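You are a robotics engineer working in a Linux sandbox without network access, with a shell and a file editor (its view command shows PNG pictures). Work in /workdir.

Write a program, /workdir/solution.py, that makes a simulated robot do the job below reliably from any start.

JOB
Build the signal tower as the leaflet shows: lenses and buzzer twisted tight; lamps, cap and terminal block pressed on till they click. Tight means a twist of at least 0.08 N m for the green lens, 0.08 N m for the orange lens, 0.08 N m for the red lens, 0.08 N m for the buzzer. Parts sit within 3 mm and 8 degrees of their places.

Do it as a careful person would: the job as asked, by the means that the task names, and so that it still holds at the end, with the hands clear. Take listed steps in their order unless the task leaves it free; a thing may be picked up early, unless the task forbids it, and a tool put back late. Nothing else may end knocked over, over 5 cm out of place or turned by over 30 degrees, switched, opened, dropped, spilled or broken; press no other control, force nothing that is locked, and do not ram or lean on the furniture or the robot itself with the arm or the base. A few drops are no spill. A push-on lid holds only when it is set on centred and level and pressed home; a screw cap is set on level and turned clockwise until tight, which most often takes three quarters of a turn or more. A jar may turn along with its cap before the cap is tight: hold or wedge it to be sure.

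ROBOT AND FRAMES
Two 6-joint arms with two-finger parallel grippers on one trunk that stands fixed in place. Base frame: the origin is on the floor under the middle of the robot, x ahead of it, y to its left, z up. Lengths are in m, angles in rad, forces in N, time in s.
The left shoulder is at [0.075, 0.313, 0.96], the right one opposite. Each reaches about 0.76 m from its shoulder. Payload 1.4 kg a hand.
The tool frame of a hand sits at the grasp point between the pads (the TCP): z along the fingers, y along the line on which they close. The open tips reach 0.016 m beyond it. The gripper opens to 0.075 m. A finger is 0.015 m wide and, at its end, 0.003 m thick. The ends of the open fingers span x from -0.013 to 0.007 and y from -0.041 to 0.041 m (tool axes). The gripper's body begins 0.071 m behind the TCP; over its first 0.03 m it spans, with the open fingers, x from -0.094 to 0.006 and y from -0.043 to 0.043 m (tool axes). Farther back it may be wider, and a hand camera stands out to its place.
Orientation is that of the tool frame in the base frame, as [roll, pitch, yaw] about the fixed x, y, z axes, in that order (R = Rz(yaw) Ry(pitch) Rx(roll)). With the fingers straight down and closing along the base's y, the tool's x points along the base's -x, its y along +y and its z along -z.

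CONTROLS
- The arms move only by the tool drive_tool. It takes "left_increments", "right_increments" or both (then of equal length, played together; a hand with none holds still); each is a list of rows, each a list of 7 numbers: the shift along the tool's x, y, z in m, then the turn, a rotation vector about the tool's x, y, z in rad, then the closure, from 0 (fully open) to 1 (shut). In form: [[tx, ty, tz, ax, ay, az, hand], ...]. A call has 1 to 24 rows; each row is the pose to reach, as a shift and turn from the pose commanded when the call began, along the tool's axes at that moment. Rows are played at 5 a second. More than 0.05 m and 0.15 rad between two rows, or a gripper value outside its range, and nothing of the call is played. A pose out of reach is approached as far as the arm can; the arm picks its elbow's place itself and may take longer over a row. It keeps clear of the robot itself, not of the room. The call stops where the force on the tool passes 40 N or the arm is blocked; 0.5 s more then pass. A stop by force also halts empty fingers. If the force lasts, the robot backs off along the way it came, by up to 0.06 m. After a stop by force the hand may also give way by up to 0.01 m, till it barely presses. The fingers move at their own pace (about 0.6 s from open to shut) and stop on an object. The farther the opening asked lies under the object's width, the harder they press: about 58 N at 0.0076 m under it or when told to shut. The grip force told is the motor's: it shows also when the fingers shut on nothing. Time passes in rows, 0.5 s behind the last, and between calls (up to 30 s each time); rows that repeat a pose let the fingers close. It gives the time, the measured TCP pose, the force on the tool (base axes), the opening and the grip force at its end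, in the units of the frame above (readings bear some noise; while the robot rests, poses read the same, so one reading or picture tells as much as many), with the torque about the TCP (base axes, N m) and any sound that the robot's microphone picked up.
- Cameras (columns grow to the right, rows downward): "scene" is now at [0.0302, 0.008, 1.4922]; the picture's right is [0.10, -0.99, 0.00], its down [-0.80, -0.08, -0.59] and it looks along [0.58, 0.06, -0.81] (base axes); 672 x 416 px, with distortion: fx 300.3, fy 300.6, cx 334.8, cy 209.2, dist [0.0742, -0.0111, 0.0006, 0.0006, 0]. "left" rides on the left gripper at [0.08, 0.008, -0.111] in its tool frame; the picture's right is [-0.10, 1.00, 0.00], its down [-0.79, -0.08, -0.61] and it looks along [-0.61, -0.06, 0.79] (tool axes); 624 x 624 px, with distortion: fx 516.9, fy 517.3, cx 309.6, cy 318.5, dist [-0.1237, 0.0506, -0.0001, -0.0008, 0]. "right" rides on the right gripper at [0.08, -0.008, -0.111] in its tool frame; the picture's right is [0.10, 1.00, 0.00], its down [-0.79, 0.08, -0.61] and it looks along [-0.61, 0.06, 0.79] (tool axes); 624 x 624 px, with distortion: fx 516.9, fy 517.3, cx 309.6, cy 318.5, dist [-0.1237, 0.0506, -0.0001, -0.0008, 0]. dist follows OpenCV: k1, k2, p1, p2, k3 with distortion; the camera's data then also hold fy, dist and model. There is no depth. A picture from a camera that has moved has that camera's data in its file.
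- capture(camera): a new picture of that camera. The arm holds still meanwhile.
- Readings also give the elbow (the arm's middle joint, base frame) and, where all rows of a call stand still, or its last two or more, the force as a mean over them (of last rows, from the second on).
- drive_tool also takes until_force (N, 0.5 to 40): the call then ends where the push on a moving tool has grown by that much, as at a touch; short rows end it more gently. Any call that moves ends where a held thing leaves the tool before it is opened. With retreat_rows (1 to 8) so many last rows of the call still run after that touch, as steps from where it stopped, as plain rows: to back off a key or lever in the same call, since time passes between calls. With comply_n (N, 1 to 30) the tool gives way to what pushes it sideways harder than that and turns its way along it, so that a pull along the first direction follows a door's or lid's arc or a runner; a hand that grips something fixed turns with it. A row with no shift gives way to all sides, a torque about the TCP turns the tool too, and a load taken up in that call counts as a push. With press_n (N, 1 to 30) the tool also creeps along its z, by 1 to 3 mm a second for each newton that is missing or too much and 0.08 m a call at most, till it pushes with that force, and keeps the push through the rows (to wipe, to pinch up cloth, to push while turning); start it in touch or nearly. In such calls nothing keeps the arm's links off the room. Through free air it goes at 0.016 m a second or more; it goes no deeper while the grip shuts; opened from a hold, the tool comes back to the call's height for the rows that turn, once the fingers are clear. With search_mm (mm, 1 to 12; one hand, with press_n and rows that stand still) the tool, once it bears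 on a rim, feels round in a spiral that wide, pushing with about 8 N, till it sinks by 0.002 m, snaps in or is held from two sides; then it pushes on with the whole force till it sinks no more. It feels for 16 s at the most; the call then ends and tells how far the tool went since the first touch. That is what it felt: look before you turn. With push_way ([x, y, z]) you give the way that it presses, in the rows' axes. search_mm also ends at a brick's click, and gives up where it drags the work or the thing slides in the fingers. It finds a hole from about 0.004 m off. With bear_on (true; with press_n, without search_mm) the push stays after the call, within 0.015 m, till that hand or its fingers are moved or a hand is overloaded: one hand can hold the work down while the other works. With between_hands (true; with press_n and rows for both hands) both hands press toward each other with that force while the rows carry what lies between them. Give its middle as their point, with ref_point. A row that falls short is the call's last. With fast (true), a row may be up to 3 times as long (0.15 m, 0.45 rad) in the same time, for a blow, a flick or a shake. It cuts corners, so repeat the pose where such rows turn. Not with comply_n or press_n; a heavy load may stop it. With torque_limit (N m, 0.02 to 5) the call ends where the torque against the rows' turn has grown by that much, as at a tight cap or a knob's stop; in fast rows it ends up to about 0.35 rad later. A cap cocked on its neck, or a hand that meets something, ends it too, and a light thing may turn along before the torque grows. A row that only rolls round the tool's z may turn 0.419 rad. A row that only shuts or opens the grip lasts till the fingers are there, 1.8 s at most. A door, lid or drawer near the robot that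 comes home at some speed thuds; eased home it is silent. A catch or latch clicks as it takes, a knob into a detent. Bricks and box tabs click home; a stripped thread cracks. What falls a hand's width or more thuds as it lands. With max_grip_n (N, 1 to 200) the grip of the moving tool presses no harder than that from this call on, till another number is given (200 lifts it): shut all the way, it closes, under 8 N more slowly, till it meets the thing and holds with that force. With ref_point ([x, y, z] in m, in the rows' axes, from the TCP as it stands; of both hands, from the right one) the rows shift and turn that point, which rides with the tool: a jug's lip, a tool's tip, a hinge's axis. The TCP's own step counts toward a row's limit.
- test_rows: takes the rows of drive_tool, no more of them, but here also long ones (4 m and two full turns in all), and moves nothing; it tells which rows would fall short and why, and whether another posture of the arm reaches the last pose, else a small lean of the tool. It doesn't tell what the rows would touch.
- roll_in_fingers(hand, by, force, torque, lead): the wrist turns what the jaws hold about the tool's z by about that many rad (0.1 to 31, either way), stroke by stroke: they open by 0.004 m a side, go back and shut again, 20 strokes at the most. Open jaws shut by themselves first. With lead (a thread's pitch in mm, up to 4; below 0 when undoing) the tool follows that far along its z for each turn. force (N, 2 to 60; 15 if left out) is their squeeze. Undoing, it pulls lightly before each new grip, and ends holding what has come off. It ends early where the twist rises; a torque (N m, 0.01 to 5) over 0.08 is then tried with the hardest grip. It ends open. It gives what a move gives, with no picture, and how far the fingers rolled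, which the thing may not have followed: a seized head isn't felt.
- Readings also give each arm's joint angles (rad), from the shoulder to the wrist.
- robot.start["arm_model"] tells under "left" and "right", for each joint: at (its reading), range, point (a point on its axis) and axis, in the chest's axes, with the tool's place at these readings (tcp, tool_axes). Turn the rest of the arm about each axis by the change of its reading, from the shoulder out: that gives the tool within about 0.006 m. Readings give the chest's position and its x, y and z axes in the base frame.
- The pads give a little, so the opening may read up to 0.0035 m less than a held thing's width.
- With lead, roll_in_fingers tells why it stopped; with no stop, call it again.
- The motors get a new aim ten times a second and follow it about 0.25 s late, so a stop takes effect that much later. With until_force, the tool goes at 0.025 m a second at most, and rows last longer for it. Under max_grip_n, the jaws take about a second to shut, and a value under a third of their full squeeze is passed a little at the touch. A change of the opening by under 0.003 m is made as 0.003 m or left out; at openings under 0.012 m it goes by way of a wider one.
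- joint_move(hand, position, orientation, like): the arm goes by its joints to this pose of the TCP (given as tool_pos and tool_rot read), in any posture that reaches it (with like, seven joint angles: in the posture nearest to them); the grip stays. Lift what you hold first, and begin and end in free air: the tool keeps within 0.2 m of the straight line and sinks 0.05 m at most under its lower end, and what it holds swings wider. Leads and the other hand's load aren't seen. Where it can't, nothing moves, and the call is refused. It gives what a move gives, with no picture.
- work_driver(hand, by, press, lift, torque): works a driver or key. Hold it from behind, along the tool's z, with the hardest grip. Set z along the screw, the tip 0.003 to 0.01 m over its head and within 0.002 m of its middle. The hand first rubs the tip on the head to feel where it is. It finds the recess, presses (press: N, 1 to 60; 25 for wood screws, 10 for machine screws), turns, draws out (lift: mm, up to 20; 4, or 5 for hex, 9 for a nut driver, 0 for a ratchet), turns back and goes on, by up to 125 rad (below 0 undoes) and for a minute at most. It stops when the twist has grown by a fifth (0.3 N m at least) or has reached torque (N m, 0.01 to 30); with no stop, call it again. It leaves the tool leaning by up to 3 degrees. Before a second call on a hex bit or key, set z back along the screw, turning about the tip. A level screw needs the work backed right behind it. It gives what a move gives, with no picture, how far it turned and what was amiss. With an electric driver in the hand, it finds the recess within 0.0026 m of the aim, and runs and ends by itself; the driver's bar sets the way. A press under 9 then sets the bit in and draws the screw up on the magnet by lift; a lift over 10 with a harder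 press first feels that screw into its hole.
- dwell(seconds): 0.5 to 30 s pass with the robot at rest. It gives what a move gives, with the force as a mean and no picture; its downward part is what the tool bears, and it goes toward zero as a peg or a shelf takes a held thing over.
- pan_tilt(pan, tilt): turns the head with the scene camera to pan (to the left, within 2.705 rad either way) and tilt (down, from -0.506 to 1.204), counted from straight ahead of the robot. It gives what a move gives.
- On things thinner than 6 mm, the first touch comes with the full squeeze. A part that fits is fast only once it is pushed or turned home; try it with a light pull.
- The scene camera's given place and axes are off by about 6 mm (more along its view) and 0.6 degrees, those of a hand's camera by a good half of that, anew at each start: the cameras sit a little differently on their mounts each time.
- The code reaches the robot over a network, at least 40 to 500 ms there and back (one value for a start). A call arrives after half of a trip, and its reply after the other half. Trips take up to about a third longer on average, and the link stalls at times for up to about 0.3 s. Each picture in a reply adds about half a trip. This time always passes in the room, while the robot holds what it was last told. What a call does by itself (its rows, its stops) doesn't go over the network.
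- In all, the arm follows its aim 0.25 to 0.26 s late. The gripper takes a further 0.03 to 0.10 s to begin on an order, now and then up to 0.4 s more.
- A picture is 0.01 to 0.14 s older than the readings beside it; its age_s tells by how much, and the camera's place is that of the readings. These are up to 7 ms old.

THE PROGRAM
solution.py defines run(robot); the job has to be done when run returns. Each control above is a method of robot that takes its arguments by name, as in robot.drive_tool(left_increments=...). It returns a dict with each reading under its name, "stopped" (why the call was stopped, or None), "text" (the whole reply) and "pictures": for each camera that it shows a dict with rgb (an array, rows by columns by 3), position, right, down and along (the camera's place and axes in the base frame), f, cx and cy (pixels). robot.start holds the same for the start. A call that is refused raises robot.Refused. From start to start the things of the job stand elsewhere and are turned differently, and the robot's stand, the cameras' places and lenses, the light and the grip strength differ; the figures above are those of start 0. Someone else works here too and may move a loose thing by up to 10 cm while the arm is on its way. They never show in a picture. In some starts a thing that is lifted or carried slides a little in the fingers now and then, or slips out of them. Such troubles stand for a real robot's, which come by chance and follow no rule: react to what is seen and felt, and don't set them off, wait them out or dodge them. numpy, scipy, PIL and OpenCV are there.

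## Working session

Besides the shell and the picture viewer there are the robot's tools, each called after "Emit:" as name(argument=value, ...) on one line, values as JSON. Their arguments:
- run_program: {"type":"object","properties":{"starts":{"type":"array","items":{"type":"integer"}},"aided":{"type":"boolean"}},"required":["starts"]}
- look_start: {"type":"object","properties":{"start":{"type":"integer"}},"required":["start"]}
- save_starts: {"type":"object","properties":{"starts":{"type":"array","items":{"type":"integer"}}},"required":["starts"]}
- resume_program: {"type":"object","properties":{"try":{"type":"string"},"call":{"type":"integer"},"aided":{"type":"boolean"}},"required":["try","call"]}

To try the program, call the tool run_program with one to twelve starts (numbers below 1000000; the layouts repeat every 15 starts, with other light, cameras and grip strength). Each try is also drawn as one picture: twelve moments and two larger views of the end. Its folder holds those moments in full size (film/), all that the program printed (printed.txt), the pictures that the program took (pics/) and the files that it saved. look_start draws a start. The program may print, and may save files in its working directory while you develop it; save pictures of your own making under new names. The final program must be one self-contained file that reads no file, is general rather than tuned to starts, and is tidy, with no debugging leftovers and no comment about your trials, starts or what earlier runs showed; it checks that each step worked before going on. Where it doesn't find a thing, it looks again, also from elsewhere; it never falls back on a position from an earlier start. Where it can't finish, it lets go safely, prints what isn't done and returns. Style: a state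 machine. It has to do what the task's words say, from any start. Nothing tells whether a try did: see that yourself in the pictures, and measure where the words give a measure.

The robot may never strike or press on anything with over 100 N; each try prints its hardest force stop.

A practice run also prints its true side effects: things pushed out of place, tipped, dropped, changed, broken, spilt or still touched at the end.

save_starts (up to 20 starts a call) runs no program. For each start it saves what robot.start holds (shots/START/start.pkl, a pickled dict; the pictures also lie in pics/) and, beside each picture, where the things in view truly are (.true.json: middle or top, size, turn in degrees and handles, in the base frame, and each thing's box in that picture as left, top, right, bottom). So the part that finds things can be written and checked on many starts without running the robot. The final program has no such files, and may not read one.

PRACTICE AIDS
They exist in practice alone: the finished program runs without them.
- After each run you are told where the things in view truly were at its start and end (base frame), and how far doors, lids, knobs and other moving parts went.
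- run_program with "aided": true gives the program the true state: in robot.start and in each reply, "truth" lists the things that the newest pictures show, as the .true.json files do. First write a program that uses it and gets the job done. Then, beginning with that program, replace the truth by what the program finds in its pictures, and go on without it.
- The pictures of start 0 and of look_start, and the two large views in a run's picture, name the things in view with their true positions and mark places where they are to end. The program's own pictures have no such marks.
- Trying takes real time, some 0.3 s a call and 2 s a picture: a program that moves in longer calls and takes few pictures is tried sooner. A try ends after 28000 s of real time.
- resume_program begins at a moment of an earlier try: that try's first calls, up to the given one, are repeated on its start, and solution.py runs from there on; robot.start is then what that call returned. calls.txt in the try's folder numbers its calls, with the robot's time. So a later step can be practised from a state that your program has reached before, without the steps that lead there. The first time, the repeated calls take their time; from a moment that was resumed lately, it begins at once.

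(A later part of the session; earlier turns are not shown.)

```bash
cd /workdir && wc -l src/*.py && cat src/a_head.py src/b_shape.py
```

```text
   75 src/a_head.py
  140 src/b_shape.py
  201 src/c_see.py
  105 src/c_survey.py
   46 src/d_chain.py
  192 src/e_arm.py
   68 src/f_steps.py
  267 src/g_build.py
 1094 total
"""Builds the signal tower of the leaflet with two arms, guided by the hand cameras."""
import itertools
from dataclasses import dataclass, field

import cv2
import numpy as np
from numpy.lib.stride_tricks import sliding_window_view
from scipy.spatial import ConvexHull
from scipy.spatial.transform import Rotation

MM = 0.001
UP = np.array([0.0, 0.0, 1.0])


# ---------------------------------------------------------------- poses (4 x 4 matrices)

def pose(position=(0, 0, 0), axes=None):
    matrix = np.eye(4)
    matrix[:3, 3] = position
    if axes is not None:
        matrix[:3, :3] = axes
    return matrix


def turn(vector):
    vector = np.asarray(vector, float)
    return cv2.Rodrigues(vector)[0] if vector.ndim == 1 else Rotation.from_rotvec(vector).as_matrix()


def turn_vector(axes):
    return cv2.Rodrigues(np.ascontiguousarray(axes))[0].ravel()


def inverse(matrix):
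    return pose(-matrix[:3, :3].T @ matrix[:3, 3], matrix[:3, :3].T)


def carry(matrix, points):
    return np.asarray(points) @ matrix[:3, :3].T + matrix[:3, 3]


def nudged(matrix, shift=(0, 0, 0), rotation=(0, 0, 0)):
    """The pose shifted and turned about its own origin, both along the outer axes."""
    return pose(matrix[:3, 3] + shift, turn(rotation) @ matrix[:3, :3])


def difference(goal, start):
    """The shift and turn, as six numbers, that nudge start to goal."""
    return np.r_[goal[:3, 3] - start[:3, 3], turn_vector(goal[:3, :3] @ start[:3, :3].T)]


def unit(vector):
    return vector / (np.linalg.norm(vector, axis=-1, keepdims=True) + 1e-12)


def wrap(angle, period=2 * np.pi):
    return (angle + period / 2) % period - period / 2


def tilt_between(a, b):
    return float(np.arccos(np.clip(a @ b, -1, 1)))


def yaw_of(matrix):
    return float(np.arctan2(matrix[1, 0], matrix[0, 0]))


def upright(position, yaw=0.0):
    return pose(position, turn(UP * yaw))


def tool_axes(heading, pitch):
    """Fingers down, leaning toward the heading by pitch, and closing level across it."""
    return turn(UP * heading) @ turn([0, -pitch, 0]) @ np.diag([-1.0, 1.0, -1.0])


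# ---------------------------------------------------------------- shapes of the parts

@dataclass
class Shape:
    """Edges that a camera can see, and the solids that hide them, in a thing's own frame.

    A profile is a list of (radius, height, weight) rows, from the top outward and down. Its
    corners count in full where they form an outline, and by their weight elsewhere.
    """
    profiles: list = field(default_factory=list)
    lines: list = field(default_factory=list)     # (from, to, weight)
    tubes: list = field(default_factory=list)     # (inner radius, outer radius, bottom, top)
    blocks: list = field(default_factory=list)    # convex solids, as (normals, offsets)

    def __add__(self, other):
        return Shape(self.profiles + other.profiles, self.lines + other.lines,
                     self.tubes + other.tubes, self.blocks + other.blocks)

    def raised(self, height):
        lift = UP * height
        return Shape([rows + [0, height, 0] for rows in self.profiles],
                     [(a + lift, b + lift, weight) for a, b, weight in self.lines],
                     [(a, b, low + height, high + height) for a, b, low, high in self.tubes],
                     [(normals, offsets + normals @ lift) for normals, offsets in self.blocks])

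    def edges(self, eye, spacing):
        """Points, directions and weights along the edges that show from the eye."""
        found = [edge for rows in self.profiles for edge in profile_edges(rows, eye, spacing)]
        found += [line_edge(a, b, weight, spacing) for a, b, weight in self.lines]
        points, along, weights = (np.concatenate(column) for column in zip(*found))
        seen = (weights > 0) & ~self.hides(points, eye)
        return points[seen], along[seen], weights[seen]

    def hides(self, points, eye, margin=-0.3 * MM):
        """Which of the points lie behind the solids, grown by the margin."""
        ray = eye - points + 1e-9
        hidden = np.zeros(len(points), bool)
        level = (ray[:, :2] ** 2).sum(1)
        nearest = -(points[:, :2] * ray[:, :2]).sum(1) / level
        miss = (points[:, :2] ** 2).sum(1) / level - nearest ** 2
        for inner, outer, low, high in self.tubes:
            ends = (np.array([[low - margin], [high + margin]]) - points[:, 2]) / ray[:, 2]
            half = np.sqrt(np.maximum((outer + margin) ** 2 / level - miss, 0))
            enter = np.maximum(np.maximum(ends.min(0), nearest - half), 0)
            leave = np.minimum(np.minimum(ends.max(0), nearest + half), 1)
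            bore = np.sqrt(np.maximum((inner - margin) ** 2 * (inner > 0) / level - miss, 0))
            hidden |= (enter < leave) & ((enter < nearest - bore) | (leave > nearest + bore))
        for normals, offsets in self.blocks:
            rate = ray @ normals.T
            cross = (offsets + margin - points @ normals.T) / rate
            enter = np.where(rate < 0, cross, 0).max(1)
            hidden |= np.maximum(enter, 0) < np.where(rate > 0, cross, 1).min(1)
        return hidden


def line_edge(a, b, weight, spacing):
    count = max(2, int(np.linalg.norm(b - a) / spacing))
    share = np.linspace(0, 1, count + 2)[1:-1, None]
    return a + share * (b - a), np.tile(unit(b - a), (count, 1)), np.full(count, float(weight))


def profile_edges(rows, eye, spacing):
    away, bearing = np.hypot(*eye[:2]), np.arctan2(eye[1], eye[0])
    steps = np.diff(rows[:, :2], axis=0)
    normals = np.c_[-steps[:, 1], steps[:, 0]]
    for (radius, height, weight), before, after in zip(rows[1:], normals, normals[1:]):
        angle = np.linspace(0, 2 * np.pi, max(12, int(2 * np.pi * radius / spacing)), endpoint=False)
        toward = np.c_[away * np.cos(angle) - radius, np.full(len(angle), eye[2] - height)]
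        facing = (toward @ before > 0).astype(int) + (toward @ after > 0)
        convex = before[0] * after[1] - before[1] * after[0] < 0
        out = np.c_[np.cos(angle + bearing), np.sin(angle + bearing), np.zeros(len(angle))]
        yield (radius * out + UP * height, np.cross(UP, out),
               np.choose(facing, [0.0, float(convex), weight]))
    for (radius, top, _), (other, bottom, _) in zip(rows, rows[1:]):
        if radius == other and top - bottom > 2 * MM and away > radius:
            for angle in bearing + np.array([1, -1]) * np.arccos(radius / away):
                side = radius * np.array([np.cos(angle), np.sin(angle), 0])
                yield line_edge(side + UP * top, side + UP * bottom, 1, spacing * 0.6)


def turned(profile, tubes):
    """A round shape from millimetres."""
    return Shape([np.array(profile) * [MM, MM, 1]], tubes=[tuple(np.array(t) * MM) for t in tubes])


def cuboid(low, high, solid=True):
    """A box from millimetres; one that isn't solid is only the rim of an opening."""
    low, high = np.array(low) * MM, np.array(high) * MM
    corners = [np.array([x, y, 0]) for x, y in
               ((low[0], low[1]), (high[0], low[1]), (high[0], high[1]), (low[0], high[1]))]
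    sides = list(zip(corners, corners[1:] + corners[:1]))
    lines = [(a + UP * high[2], b + UP * high[2], 1) for a, b in sides]
    if not solid:
        return Shape(lines=lines)
    lines += [(a + UP * low[2], b + UP * low[2], 0.7) for a, b in sides]
    lines += [(a + UP * low[2], a + UP * high[2], 1) for a in corners]
    return Shape(lines=lines, blocks=[(np.vstack([np.eye(3), -np.eye(3)]), np.r_[high, -low])])


# Each part's origin is the middle of its top.
POST = turned([(4.2, -9, 0), (4.2, -1.2, 0.5), (5.4, 0, 0.3), (19.7, 0, 1), (22.2, 0, 0),
               (23.5, -1.3, 0), (23.5, -11, 0), (27.5, -11, 0), (28, -11.5, 0), (28, -35, 0),
               (32, -35, 0), (34, -37, 0), (34, -39, 0), (0, -39, 0)],
              [(4.2, 22.2, -11, -1.2), (5.4, 22.2, -1.5, 0), (4.2, 23.5, -11.5, -1.3),
               (0, 28, -36, -11.5), (0, 34, -39, -37)])
LENS = turned([(20, -20, 0), (20, 0, 0.7), (22.7, 0, 0), (23.6, -0.9, 0), (23.6, -10.8, 0.3),
               (28, -10.8, 0.2), (28, -43, 0), (24, -43, 0)],
              [(20, 22.7, -2, 0), (20, 23.6, -12, -0.9), (20, 28, -43, -10.8)])
LAMP = turned([(4.2, -9, 0), (4.2, -1.2, 0.4), (5.4, 0, 0.3), (6.8, 0, 0.6), (13, 0, 0.4),
               (13, -12, 0), (12.8, -12, 0), (12.8, -37, 0), (0, -37, 0)],
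              [(5.4, 13, -12, 0), (4.2, 12.8, -10, -1.2), (0, 12.8, -37, -9)])
RING = turned([(26, -5, 0), (24.1, -5, 0), (24.1, 0, 0.1), (28, 0, 0.1), (28, -5, 0), (26, -5, 0)],
              [(24.1, 28, -5, 0)])
BUZZER = turned([(0, 0, 0), (22.2, 0, 0.2), (23.5, -1.3, 0.2), (23.5, -6, 0), (27.3, -6, 0),
                 (28, -6.7, 0.2), (28, -32, 0), (0, -32, 0)],
                [(0, 22.2, -2, 0), (0, 23.5, -7, -1.3), (0, 28, -32, -6.7)])
CAP = turned([(0, 0, 0), (26.2, 0, 0.2), (28, -1.8, 0.2), (28, -14, 0), (0, -14, 0)],
             [(0, 26.2, -2, 0), (0, 28, -14, -1.8)])
BLOCK = cuboid((-17, -6.9, -17.8), (17, 6.9, 0))
TONGUE = cuboid((-14, -4, -26), (14, 4, -17.8))
HEADER = cuboid((-18.1, -8, -10), (18.1, 8, 0)) + cuboid((-14.5, -4.5, 0), (14.5, 4.5, 0), solid=False)


FINGER_OUTLINE = MM * np.array([(6.8, 18.7, -39.0), (6.7, 7.4, -11.7), (6.5, 2.6, 16.2), (5.1, 0.2, 16.9),
                                (-7.5, -0.4, 13.1), (-41.0, 1.5, -24.9)])
FINGER_SOLID = MM * np.array([(6.8, 18.7, -39.0), (6.5, 2.6, 16.2), (5.1, 0.2, 16.9), (-7.5, 0.0, 13.1),
                              (-7.5, 2.6, 13.1), (-65.0, 2.9, -52.0), (-65.0, 24.0, -52.0),
                              (6.8, 2.9, -52.0), (6.8, 24.0, -52.0)])


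def fingers(opening):
    """Both fingers in the tool's frame, outlined as the hand's camera sees them."""
    shape = Shape()
    for side in (1, -1):
        outline, solid = ((rows + [0, opening / 2, 0]) * [1, side, 1] for rows in (FINGER_OUTLINE, FINGER_SOLID))
        faces = ConvexHull(solid).equations
        shape += Shape(lines=[(a, b, 1) for a, b in zip(outline, outline[1:])],
                       blocks=[(faces[:, :3], -faces[:, 3])])
    return shape
```

```bash
cd /workdir && cat src/d_chain.py src/e_arm.py
```

```text
# ---------------------------------------------------------------- the arms

class Chain:
    """The six joints of one arm, as the robot's own model gives them."""
    MIDDLE = np.array([0.0, 0.7, 1.5, 0.2, 1.57, 0.0])

    def __init__(self, start, side):
        model = start["arm_model"][side]
        chest = pose(start["chest position"], np.transpose(start["chest axes"]))
        self.joints = joints = [i for i, (low, high) in enumerate(model["range"]) if high > low]
        self.rest = np.array(model["at"])[joints]
        self.low, self.high = np.array(model["range"])[joints].T
        self.points = carry(chest, np.array(model["point"])[joints])
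        self.axes = unit(np.array(model["axis"])[joints] @ chest[:3, :3].T)
        self.tool = chest @ pose(model["tcp"], Rotation.from_matrix(np.transpose(model["tool_axes"])).as_matrix())

    def frames(self, angles):
        """The tool's pose, and how fast each joint shifts and turns it."""
        moved, points, axes = np.eye(4), [], []
        for point, axis, angle in zip(self.points, self.axes, angles - self.rest):
            points.append(carry(moved, point))
            axes.append(moved[:3, :3] @ axis)
            swing = turn(axis * angle)
            moved = moved @ pose(point - swing @ point, swing)
        tool = moved @ self.tool
        return tool, np.hstack([np.cross(axes, tool[:3, 3] - points), axes]).T

    def place(self, angles):
        return self.frames(angles)[0]

    def solve(self, goal, near=None):
        """The joint angles for a pose, or None where it is out of reach."""
        angles = self.MIDDLE if near is None else near
        for _ in range(25):
            tool, rates = self.frames(angles)
            miss = difference(goal, tool)
            if np.abs(miss).max() < 1e-6:
                return angles
            step = rates.T @ np.linalg.solve(rates @ rates.T + 1e-6 * np.eye(6), miss)
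            angles = np.clip(angles + step * min(1.0, 0.5 / np.abs(step).max()), self.low, self.high)
        return None

    def bearing(self, point):
        """The heading from the arm's base to a point."""
        return float(np.arctan2(*(point[:2] - self.points[0, :2])[::-1]))


class Setback(Exception):
    """A step didn't go as it should."""


class Arm:
    """One arm with its camera. Poses are true ones: the arm learns how far its readings are off."""
    STIFFNESS = np.array([80.0, 80.0, 80.0, 10.0, 10.0, 10.0])      # of the joints, N m per rad
    WIDEST = 0.075
    # What is learnt: each joint's offset and gain, the first joint's play, and where the thing in view is.
    OFFSETS, GAINS, PLAY, MARK = slice(0, 6), slice(6, 12), 12, slice(13, 15)

    def __init__(self, robot, side):
        self.robot, self.side = robot, side
        self.chain = Chain(robot.start, side)
        self.errors = np.r_[np.zeros(12), 0.002, 0.0, 0.0]
        self.doubt = np.diag(np.square([0.02, 0.03, 0.035] + [0.05] * 3 + [0.02] * 6 + [0.001, 1, 1]))
        self.motors = self.chain.rest
        self.slack = 0.0              # where the first joint lies in its play, from -1 to 1
        self.closure = 0.0
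        self.heard = ""
        self.take_readings(robot.start)
        self.mount = inverse(self.read_pose) @ View(robot.start["pictures"][side]).place
        self.follow()

    # -- what the arm knows

    def take_readings(self, reply):
        side = self.side
        self.read_pose = pose(reply[side + "_tool_pos"], Rotation.from_euler("xyz", reply[side + "_tool_rot"]).as_matrix())
        motors = self.chain.solve(self.read_pose, self.motors)
        if motors is None:
            motors = np.array(reply[side + "_joint angles"])[self.chain.joints]
        self.slack = float(np.clip(self.slack - (motors[0] - self.motors[0]) / self.play, -1, 1))
        self.motors = motors
        self.opening = reply[side + "_grip_width"]
        self.twist = reply[side + "_ft_torque"][2]
        self.heard += reply["text"]

    @property
    def play(self):
        return max(self.errors[self.PLAY], 0.0005)

    def links(self, errors):
        angles = self.motors + errors[self.OFFSETS] + errors[self.GAINS] * (self.motors - Chain.MIDDLE)
        angles[0] += errors[self.PLAY] * self.slack
        return angles

    @property
    def tool(self):
        return self.chain.place(self.links(self.errors))

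    def expect(self, position, spread):
        """Names the place of the thing that the next sightings are of."""
        self.errors[self.MARK] = position[:2]
        self.doubt[self.MARK, :] = self.doubt[:, self.MARK] = 0
        self.doubt[self.MARK, self.MARK] = np.eye(2) * spread ** 2

    def learn(self, place, height, tilt_noise=0.01):
        """Takes in a sighting of an upright thing of known height; gives its corrected pose."""
        seen = inverse(self.tool) @ place

        def misfit(errors):
            thing = self.chain.place(self.links(errors)) @ seen
            return np.r_[thing[:2, 3] - errors[self.MARK], thing[2, 3] - height, thing[:2, 2]]

        noise = np.diag(np.square([0.7 * MM] * 3 + [tilt_noise] * 2))
        estimate = self.errors
        for _ in range(3):
            miss = misfit(estimate)
            rates = np.array([(misfit(estimate + step) - miss) / 1e-6 for step in np.eye(15) * 1e-6]).T
            surprise = miss + rates @ (self.errors - estimate)
            weight = np.linalg.inv(rates @ self.doubt @ rates.T + noise)
            gain = self.doubt @ rates.T @ weight
            estimate = self.errors - gain @ surprise
        if surprise @ weight @ surprise < 40:
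            self.errors, self.doubt = estimate, self.doubt - gain @ rates @ self.doubt
        return self.tool @ seen

    def look(self):
        tool = self.tool
        view = View(self.robot.capture(camera=self.side)["pictures"][self.side], tool @ self.mount)
        view.covers = [(fingers(self.opening), tool)]
        return view

    def find_fingers(self):
        """Corrects the camera's place on the hand by where the fingers show."""
        view = self.look()
        shape, tool = view.covers.pop()
        fit = locate(view, Shape(lines=shape.lines), tool, 0.013, 0.01, 0.01)
        if fit.support > 0.7:
            self.mount = inverse(fit.place) @ view.place
        return fit.support > 0.7

    # -- moving

    def follow(self):
        """Takes the measured pose as the commanded one."""
        self.aim, self.aim_pose = self.motors, self.read_pose
        self.course, self.lean = self.links(self.errors)[0], self.slack
        self.trim = np.zeros(3)

    def can_reach(self, goal, margin=0.08):
        angles = self.chain.solve(goal)
        return (angles is not None and angles[2] > 5 * margin
                and (np.minimum(angles - self.chain.low, self.chain.high - angles) > margin).all())

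    def eased(self, goal):
        """The goal, with the fingers leant as far outward as it takes to reach it."""
        outward = unit(np.cross(goal[:3, 3] - self.chain.points[0], UP))
        for lean in np.arange(0, 0.9, 0.04):
            if self.can_reach(nudged(goal, rotation=outward * lean), 0.05):
                return nudged(goal, rotation=outward * lean)
        raise Setback("a pose is out of reach")

    def command_for(self, goal, force=(0, 0, 0)):
        """The motor angles that put the tool at the goal, or push with the force from there."""
        angles = self.chain.solve(nudged(goal, self.trim), self.links(self.errors))
        if angles is None:
            raise Setback("a pose is out of reach")
        if abs(angles[0] - self.course) > 0.0005:
            self.course, self.lean = angles[0], -np.sign(angles[0] - self.course)
        give = self.chain.frames(angles)[1][:3].T @ force / self.STIFFNESS
        angles = angles - self.errors[self.OFFSETS] + self.errors[self.GAINS] * Chain.MIDDLE
        angles[0] -= self.play * self.lean
        return np.clip(angles / (1 + self.errors[self.GAINS]) + give, self.chain.low + 0.01, self.chain.high - 0.01)

    def play_rows(self, commands, **options):
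        for first in range(0, len(commands), 24):
            back = inverse(self.aim_pose)
            places = [self.chain.place(angles) for angles in commands[first:first + 24]]
            rows = [[*carry(back, p[:3, 3]), *turn_vector(back[:3, :3] @ p[:3, :3]), self.closure] for p in places]
            reply = self.robot.drive_tool(**{self.side + "_increments": np.array(rows).tolist()}, **options)
            self.aim, self.aim_pose = commands[first:first + 24][-1], places[-1]
            self.take_readings(reply)
            if reply["stopped"]:
                self.follow()
                raise Setback(f"the {self.side} arm stopped: {reply['stopped']}")

    def glide(self, commands, pace=1.0, least=2):
        """Goes through the motor angles, starting and ending gently."""
        knots = np.array([self.aim, *commands])
        spans = [np.abs(b - a) * [22, 22, 16, 12, 9, 9] for a, b in zip(knots, knots[1:])]
        length = np.cumsum([0.0] + [max(span.max(), span[1:4].sum() / 2, 1e-6) for span in spans])
        count = max(least, int(np.ceil(1.5 * length[-1] / pace)))
        share = np.arange(1, count + 1) / count
        along = length[-1] * share ** 2 * (3 - 2 * share)
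        path = np.array([np.interp(along, length, column) for column in knots.T]).T
        self.play_rows([*path, path[-1]])

    def move(self, *goals, force=(0, 0, 0), pace=1.0, least=2):
        self.glide([self.command_for(goal, force) for goal in goals], pace, least)

    def travel(self, *goals):
        """A move through free air, on which the fingers may lean otherwise than asked."""
        self.trim = np.zeros(3)
        self.move(*(self.eased(goal) for goal in goals))

    def settle(self, goal, level=0.6 * MM, height=1.2 * MM, tries=5):
        """Moves to the goal and works off what the joints' friction leaves of the way."""
        for _ in range(tries):
            self.move(goal, pace=0.5)
            miss = goal[:3, 3] - self.tool[:3, 3]
            if np.hypot(*miss[:2]) < level and abs(miss[2]) < height:
                break
            self.trim = np.clip(self.trim + 0.8 * miss, -0.012, 0.012)

    def relax(self):
        """Stops pushing on what the hand holds."""
        self.glide([self.motors], least=3)
        self.trim = np.zeros(3)

    def set_opening(self, opening):
        self.closure = float(np.clip(1 - opening / self.WIDEST, 0, 1))
        self.play_rows([self.aim] * 3)

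    def grip(self, force):
        self.closure = 1.0
        self.play_rows([self.aim] * 4, max_grip_n=force)

    def park(self):
        """Lifts the hand out of the head's view and the other arm's way."""
        heading = 0.5 if self.side == "left" else -0.12
        position = self.chain.points[0] + 0.27 * turn(UP * heading)[:, 0]
        goal = pose([*position[:2], 1.08], tool_axes(heading, 0.35))
        reply = self.robot.joint_move(hand=self.side, position=goal[:3, 3].tolist(),
                                      orientation=Rotation.from_matrix(goal[:3, :3]).as_euler("xyz").tolist())
        self.take_readings(reply)
        self.follow()
        if not reply["stopped"]:
            self.aim, self.aim_pose = self.chain.solve(goal, self.motors), goal
```

```bash
cd /workdir && cat src/f_steps.py src/g_build.py devrun.py exp.py
```

```text
# ---------------------------------------------------------------- the leaflet

@dataclass(frozen=True)
class Step:
    kind: Kind
    way: str           # "lay", "press" or "twist"
    top: float         # height of the part's top when it is home
    tips: float        # how far under its top the fingertips take it
    meets: float       # how far above home it enters its seat
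    clears: float      # how far above home it passes over all else


def leaflet():
    steps = [Step(TERMINAL, "press", SOCKET.top + 0.0178, 0.014, 0.008, 0.008)]
    neck = FOOT.top
    for colour in COLOURS:
        steps += [Step(JOINT, "lay", neck - 0.006, 0.0085, 0.011, 0.011),
                  Step(LAMPS[colour], "press", neck + 0.037, 0.028, 0.009, 0.009),
                  Step(LENSES[colour], "twist", neck + 0.037, 0.034, 0.006, 0.043)]
        neck += 0.037
    return steps + [Step(JOINT, "lay", neck - 0.006, 0.0085, 0.011, 0.011),
                    Step(SOUNDER, "twist", neck + 0.026, 0.026, 0.006, 0.006),
                    Step(LID, "press", neck + 0.034, 0.011, 0.006, 0.006)]


FINGERTIP = np.array([6.0, 0.0, 16.6]) * MM
# Balls round the hand, as (x, y, z, radius) in the tool's frame: camera, fingers and body.
HAND = np.array([(86, 0, -119, 23), (45, 0, -125, 20), (-5, 47, -22, 16), (-5, -47, -22, 16),
                 (-20, 40, -70, 30), (-20, -40, -70, 30), (-70, 40, -85, 30), (-70, -40, -85, 30),
                 (-44, 0, -140, 42), (-44, 0, -210, 48)]) * MM


def grasp_pose(top, tips, heading, pitch):
    """The tool's pose that takes a part, given the middle of its top."""
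    axes = tool_axes(heading, pitch)
    return pose(top - UP * tips - axes @ FINGERTIP - turn(UP * heading)[:, 0] * 0.002, axes)


def heading_of(tool):
    return float(np.arctan2(-tool[0, 1], tool[1, 1]))


def backed(tool, rise, back=0.0):
    """The tool's pose raised, and drawn back against its heading."""
    return nudged(tool, UP * rise - turn(UP * heading_of(tool))[:, 0] * back)


def swung(tool, centre, angle):
    """The tool's pose turned about the upright through a point."""
    return upright(centre, angle) @ pose(-centre) @ tool


def hand_is_clear(tool, posts):
    """Whether the hand stays off the boards and off things given as (top's middle, radius)."""
    centres, radii = carry(tool, HAND[:, :3]), HAND[:, 3]
    gaps = [np.hypot(np.maximum(np.linalg.norm(centres[:, :2] - top[:2], axis=1) - radius, 0),
                     np.maximum(centres[:, 2] - top[2], 0)) for top, radius in posts]
    return bool((np.min(gaps + [centres[:, 2] - BOARD_TOP], axis=0) > radii + 0.004).all())


@dataclass
class Plan:
    arm: Arm
    pitch: float
    take: float        # headings, where the part is taken and where it is put
    put: float


# ---------------------------------------------------------------- the job

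class Builder:
    """The state machine: each state is a method that returns the next one."""
    STROKE = 0.45       # how far the hand swings to either side in a twist

    def __init__(self, robot):
        self.robot = robot
        self.arms = [Arm(robot, "left"), Arm(robot, "right")]
        self.steps = leaflet()
        self.done = 0                 # how many steps are finished
        self.setbacks = 0             # in the present step
        self.foot = None              # pose of the top of its post
        self.waiting = {}             # kind -> likely poses, best first
        self.plan = None
        self.held = None              # the part's pose in the tool's frame

    def run(self):
        state = self.start
        while state:
            try:
                state = state()
            except (Setback, self.robot.Refused) as reason:
                print(f"{self.step.kind.name}: {reason}")
                state = self.recover

    @property
    def step(self):
        return self.steps[min(self.done, len(self.steps) - 1)]

    @property
    def arm(self):
        return self.plan.arm

    # -- the tower so far

    def tower(self, count=None):
        """The shape of the tower after so many steps, and the pose of its top."""
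        parts = [(FOOT, FOOT.top)] + [(s.kind, s.top) for s in self.steps[1:self.done if count is None else count]]
        top = max(height for _, height in parts)
        shape = sum((kind.shape.raised(height - top) for kind, height in parts), Shape())
        return shape, upright([*self.foot[:2, 3], top], yaw_of(self.foot))

    def header(self):
        return self.foot @ pose(HEADER_AT)

    def home(self):
        """The pose where the present part belongs."""
        seat = self.header() if self.step.kind is TERMINAL else self.foot
        return upright([*seat[:2, 3], self.step.top], yaw_of(self.foot))

    def see_tower(self, arm, view, shift=0.004, tilt=0.03):
        shape, guess = self.tower()
        fit = locate(view, shape, guess, shift, tilt)
        if fit.support < 0.55:
            raise Setback("the tower isn't where it was")
        self.foot[:2, 3] = arm.learn(fit.place, guess[2, 3])[:2, 3]

    def obstacles(self, taken=None):
        """What stands on the bench, as (top's middle, radius)."""
        posts = [(self.tower()[1][:3, 3], 0.03)]
        for kind, places in self.waiting.items():
            count = sum(step.kind is kind for step in self.steps[self.done:])
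            posts += [(place[:3, 3], kind.width / 2) for place in places[:count] if place is not taken]
        return posts

    def safe_height(self):
        return max(self.tower()[1][2, 3], 0.803) + 0.045

    def go_over(self, arm, goal, hanging=0.0):
        """Takes the hand to the goal over all that stands, with a part hanging under it."""
        height = self.safe_height() + hanging
        arm.travel(*(nudged(place, UP * max(height - place[2, 3], 0)) for place in (arm.tool, goal)), goal)

    def withdraw(self, arm):
        arm.travel(nudged(arm.tool, UP * max(self.safe_height() - arm.tool[2, 3], 0.005)))
        arm.park()

    # -- states

    def start(self):
        for arm in self.arms:
            arm.park()
            arm.set_opening(arm.WIDEST)
        return self.survey

    def survey(self):
        """Finds the foot and the parts that wait, from the head."""
        self.robot.pan_tilt(pan=0.1, tilt=1.0)
        survey = Survey(self.robot.capture(camera="scene")["pictures"]["scene"])
        free = np.ones(survey.GRID.shape[:2], bool)
        first = self.foot is None
        if first:
            post = survey.spot(FOOT, free)[0][1][:3, 3]
            away = survey.distance_to(post)
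            header = survey.spot(SOCKET, (away > 0.045) & (away < 0.08))[0][1][:3, 3]
            self.foot = upright(post, np.arctan2(*(header - post)[1::-1]) - np.arctan2(*HEADER_AT[1::-1]))
        survey.rule_out(*self.tower())
        free &= survey.distance_to(self.foot[:3, 3]) > 0.085
        self.waiting = {}
        for kind in (*LENSES.values(), *LAMPS.values(), TERMINAL, LID, SOUNDER, JOINT):
            count = sum(step.kind is kind for step in self.steps[self.done:])
            if count:
                self.waiting[kind] = [place for _, place in survey.spot(kind, free)]
                for place in self.waiting[kind][:count]:
                    survey.rule_out(kind.shape, place)
                    free &= survey.distance_to(place[:3, 3]) > 0.03
        return self.calibrate if first else self.choose

    def calibrate(self):
        """Each arm looks at the foot from several sides, and so learns its own errors."""
        for arm in self.arms:
            arm.expect(self.foot[:3, 3], 0.008 if arm is self.arms[0] else 0.002)
            bearing = arm.chain.bearing(self.foot[:3, 3])
            mounted = False
            for swing, rise, shift, tilt in ((0, 0.055, 0.04, 0.17), (self.STROKE, 0.025, 0.015, 0.07),
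                                             (-self.STROKE, 0.025, 0.015, 0.07), (0, 0.02, 0.008, 0.04)):
                goal = backed(grasp_pose(self.foot[:3, 3], 0, bearing + swing, 0.5), rise, 0.8 * rise)
                arm.travel(goal)
                mounted = mounted or arm.find_fingers()
                self.see_tower(arm, arm.look(), shift, tilt)
            self.withdraw(arm)
        return self.choose

    def choose(self):
        """Chooses the part, the arm and the way of holding it for the present step."""
        if self.done == len(self.steps):
            return None
        kind = self.step.kind
        count = sum(step.kind is kind for step in self.steps[self.done:])
        places = sorted(self.waiting[kind][:count], key=lambda place: np.linalg.norm((place - self.foot)[:2, 3]))
        if not places:
            raise Setback("it isn't to be seen")
        self.part = places[0]
        self.plan = self.make_plan(known_yaw=False)
        return self.approach

    def make_plan(self, known_yaw):
        step, home, posts = self.step, self.home(), self.obstacles(self.part)

        def works(arm, top, heading, pitch, rise, posts):
            grasp = grasp_pose(top, step.tips, heading, pitch)
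            return (hand_is_clear(grasp, posts) and arm.can_reach(backed(grasp, 0, -0.008))
                    and arm.can_reach(backed(grasp, rise, -0.008)))

        plans = []
        for arm in self.arms:
            from_part, from_home = arm.chain.bearing(self.part[:3, 3]), arm.chain.bearing(home[:3, 3])
            if known_yaw:
                groups = [[[base + wrap(yaw_of(place) + quarter - base, np.pi)]
                           for place, base in ((self.part, from_part), (home, from_home))]
                          for quarter in (np.pi / 2, 0)]
            else:
                groups = [[[base + swing for swing in (0, 0.25, -0.25, 0.5, -0.5)] for base in (from_part, from_home)]]
            for takes, puts in groups:
                for pitch in np.arange(0.35, 0.9, 0.05):
                    put = next((h for h in puts if works(arm, home[:3, 3], h, pitch, step.clears + 0.01, posts[1:])), None)
                    take = None if put is None else next(
                        (h for h in takes if works(arm, self.part[:3, 3], h, pitch, step.tips + 0.01, posts)), None)
                    if take is not None:
                        cost = pitch + 0.2 * (abs(take - from_part) + abs(put - from_home) + abs(from_part))
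                        plans.append((cost, Plan(arm, pitch, take, put)))
                        break
        if not plans:
            raise Setback("no arm reaches both it and its place")
        return min(plans, key=lambda item: item[0])[1]

    def see_part(self, shift, tilt, spin=0.0):
        kind, arm = self.step.kind, self.arm
        fit = locate(arm.look(), kind.shape, self.part, shift, tilt, spin)
        if fit.support < 0.55:
            raise Setback("it isn't where it was")
        place = arm.learn(fit.place, kind.top, 0.01 if kind.width > 0.05 else 0.03)
        self.part[:] = upright(place[:3, 3], yaw_of(place))

    def part_grasp(self):
        return grasp_pose(self.part[:3, 3], self.step.tips, self.plan.take, self.plan.pitch)

    def approach(self):
        """Finds the part with the hand's camera."""
        step = self.step
        self.arm.expect(self.part[:3, 3], 0.01)
        self.go_over(self.arm, backed(self.part_grasp(), step.tips + 0.02, 0.035))
        self.see_part(0.025, 0.06, 0.0 if step.kind.round else np.pi / 2)
        if not step.kind.round:
            before, self.plan = self.plan, self.make_plan(known_yaw=True)
            if self.arm is not before.arm:
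                self.withdraw(before.arm)
                self.arm.expect(self.part[:3, 3], 0.005)
            self.go_over(self.arm, backed(self.part_grasp(), step.tips + 0.02, 0.035))
            self.see_part(0.015, 0.05, 0.1)
        return self.take

    def take(self):
        """Grips the part and lifts it."""
        step, arm = self.step, self.arm
        arm.set_opening(step.kind.width + 0.03)
        arm.travel(backed(self.part_grasp(), step.tips + 0.005))
        self.see_part(0.005, 0.03, 0.0 if step.kind.round else 0.05)
        arm.settle(self.part_grasp(), 1.0 * MM, 1.0 * MM)
        self.held = inverse(arm.tool) @ self.part
        arm.grip(30 if step.way == "press" else 15)
        if arm.opening < 0.01:
            raise Setback("the fingers shut on nothing")
        arm.move(backed(arm.tool, 0.025), pace=0.5)
        return self.bring

    def see_held(self, view, shift=0.003, tilt=0.04):
        kind, tool = self.step.kind, self.arm.tool
        fit = locate(view, kind.shape + TONGUE if kind is TERMINAL else kind.shape, tool @ self.held,
                     shift, tilt, 0.0 if kind.round else tilt)
        if fit.support < 0.45:
            raise Setback("it doesn't show in the fingers")
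        self.held = inverse(tool) @ fit.place
        view.covers.append((kind.shape + TONGUE if kind is TERMINAL else kind.shape, fit.place))

    def see_seat(self, view, shift, tilt):
        arm = self.arm
        if self.step.kind is not TERMINAL:
            return self.see_tower(arm, view, shift, tilt)
        view.covers.append((POST, self.foot))
        fit = locate(view, HEADER, self.header(), shift, tilt, 3 * tilt)
        if fit.support < 0.55:
            raise Setback("the header isn't where it was")
        place = arm.learn(fit.place, SOCKET.top, 0.02)
        self.foot = upright([*place[:2, 3], SOCKET.top], yaw_of(place)) @ pose(-HEADER_AT)
        self.foot[2, 3] = FOOT.top

    def tool_for(self, height):
        """The tool's pose that holds the part upright at this height over its home."""
        home = self.home()
        goal = nudged(home, UP * height) @ inverse(self.held)
        swing = wrap(self.plan.put - heading_of(goal))
        return swung(goal, home[:3, 3], swing if self.step.kind.round else np.pi * round(swing / np.pi))

    def bring(self):
        """Carries the part over its place and lines it up."""
        step, arm = self.step, self.arm
        self.go_over(arm, self.tool_for(step.clears + 0.015), 0.015)
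        arm.expect(self.home()[:3, 3], 0.01 if step.kind is TERMINAL else 0.003)
        view = arm.look()
        self.see_held(view, 0.006, 0.1)
        self.see_seat(view, 0.015, 0.05)
        arm.settle(self.tool_for(step.clears + 0.006), 1.5 * MM, 3 * MM)
        return self.line_up

    def line_up(self):
        step, arm = self.step, self.arm
        for _ in range(4):
            arm.settle(self.tool_for(step.meets + 0.003))
            view = arm.look()
            self.see_held(view)
            self.see_seat(view, 0.003, 0.03)
            miss = difference(self.tool_for(step.meets) @ self.held, arm.tool @ self.held)
            note("lined", miss)
            if np.hypot(*miss[:2]) < 0.8 * MM and np.linalg.norm(miss[3:]) < 0.025:
                break
        return self.seat

    def height(self):
        """How far the held part is above its home."""
        return (self.arm.tool @ self.held)[2, 3] - self.step.top

    def recover(self):
        return None


# ================= dev only
import pickle, time, traceback, os
LOGF=open('dev.txt','w'); FITS=[]; CNT=dict(pic=0,call=0); B=None
def fmt(x):
    if isinstance(x,np.ndarray) and x.shape==(6,): return '[%.1f %.1f %.1f|%.1f %.1f %.1f]'%(*(x[:3]*1e3),*np.degrees(x[3:]))
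    if isinstance(x,np.ndarray): return '['+' '.join('%.1f'%v for v in x.ravel()*1e3)+']'
    if isinstance(x,float): return '%.3g'%x
    return str(x)
def note(*a): print(*map(fmt,a),file=LOGF,flush=True)
_locate=locate
def locate(view,shape,guess,shift,tilt,spin=0.0,**k):
    t=time.process_time(); f=_locate(view,shape,guess,shift,tilt,spin,**k); who=traceback.extract_stack()[-2].name
    FITS.append(dict(n=len(FITS),pic=CNT['pic'],who=who,cam=view.place,side=CNT.get('side'),shape=vars(shape),covers=[(vars(s),p.copy()) for s,p in view.covers],guess=guess.copy(),place=f.place,args=(shift,tilt,spin),support=f.support))
    note('  fit',len(FITS)-1,who,difference(f.place,guess),'sup %.2f sc %.2f n %d %.1fs'%(f.support,f.score,f.count,time.process_time()-t)); return f
SKIP=('left_','right_','chest','head','time','left joints','right joints')
class Wrap:
    def __init__(s,r): s.r=r; s.start=r.start; s.Refused=r.Refused; s.last=None
    def __getattr__(s,name):
        def call(**k):
            CNT['call']+=1; r=getattr(s.r,name)(**k)
            if name=='capture': CNT['pic']+=1; CNT['side']=k['camera']; s.truth=r.get('truth')
            else:
                s.last=r; extra=[l for l in r['text'].split('\n') if not l.startswith(SKIP)]
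                if extra: note('  !!',CNT['call'],name,extra)
            return r
        return call
def wrap_state(name):
    f=getattr(Builder,name)
    def g(self):
        note('##',name,self.done,self.step.kind.name,'call',CNT['call']); r=f(self)
        if name in('choose','approach') and self.plan: note('  plan',self.arm.side,self.plan.pitch,self.plan.take,self.plan.put)
        return r
    setattr(Builder,name,g)
_settle=Arm.settle
def settle(self,goal,*a,**k):
    c=CNT['call']; _settle(self,goal,*a,**k); note('  settle',CNT['call']-c,difference(self.tool,goal),'trim',self.trim)
Arm.settle=settle
def state(b,tag):
    a=b.arm; r=b.robot.last; s=a.side; home=b.home()
    d=difference(a.tool@b.held,b.tool_for(0)@b.held)
    note('   ',tag,d,'F',r.get(s+'_mean force',r[s+'_wrist_force']),'Tz',r[s+'_ft_torque'][2],'w',r[s+'_grip_width'],r[s+'_grip_force'])
def run(robot):
    for n in STATES:
        if hasattr(Builder,n): wrap_state(n)
    b=Builder(Wrap(robot))
    try: PREP(b); b.run()
    finally:
        for a in b.arms: note(a.side,'off',np.degrees(a.errors[:6]).round(1).tolist(),'gain',(a.errors[6:12]*100).round(1).tolist(),'play',a.errors[12])
        pickle.dump(FITS,open('fits.pkl','wb'))
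STATES='start survey calibrate choose approach take bring line_up seat press twist release check recover'.split()
def PREP(b): pass
def seat(self):
    step,arm=self.step,self.arm
    def see(tag):
        v=arm.look(); self.see_held(v); self.see_seat(v,0.003,0.03); state(self,tag+' seen')
    state(self,'hover')
    for h in (step.meets-0.004,0.0):
        arm.move(self.tool_for(h),pace=0.3,least=5); state(self,'down')
    see('down')
    if step.way=='press':
        for F in(4,8,12,16,20,25,30):
            arm.heard=''; arm.move(self.tool_for(self.height()),force=-UP*F,least=4); state(self,'F%d'%F)
            if 'click' in arm.heard: break
        see('pressed'); arm.move(self.tool_for(self.height()),least=5); state(self,'unloaded')
    if step.way=='twist':
        for F in(4,8):
            arm.move(self.tool_for(self.height()),force=-UP*F,least=4); state(self,'F%d'%F)
        see('pushed')
        for k in range(6):
            g=self.tool_for(self.height()); c=self.home()[:3,3]
            if k:
                arm.set_opening(0.068); arm.move(*[swung(g,c,a) for a in np.linspace(-0.4,0.4,5)]); arm.grip(6); state(self,'regrip')
            arm.move(*[swung(g,c,a) for a in np.linspace(0.4 if k else 0,-0.4,7)],force=-UP*(3 if k<2 else 0),pace=0.7); 
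            note('    stroke',difference(arm.tool,swung(g,c,-0.4))); state(self,'stroke')
            if k%2: see('twist')
            if abs(arm.twist)>0.25: break
    arm.set_opening(step.kind.width+0.02); arm.move(backed(arm.tool,0.03),pace=0.5)
    v=arm.look(); fit=locate(v,step.kind.shape,self.home(),0.008,0.05,0 if step.kind.round else 0.05)
    self.withdraw(arm); self.waiting[step.kind]=[p for p in self.waiting[step.kind] if p is not self.part]; self.done+=1
    return self.choose if self.done<4 else None
Builder.seat=seat
```

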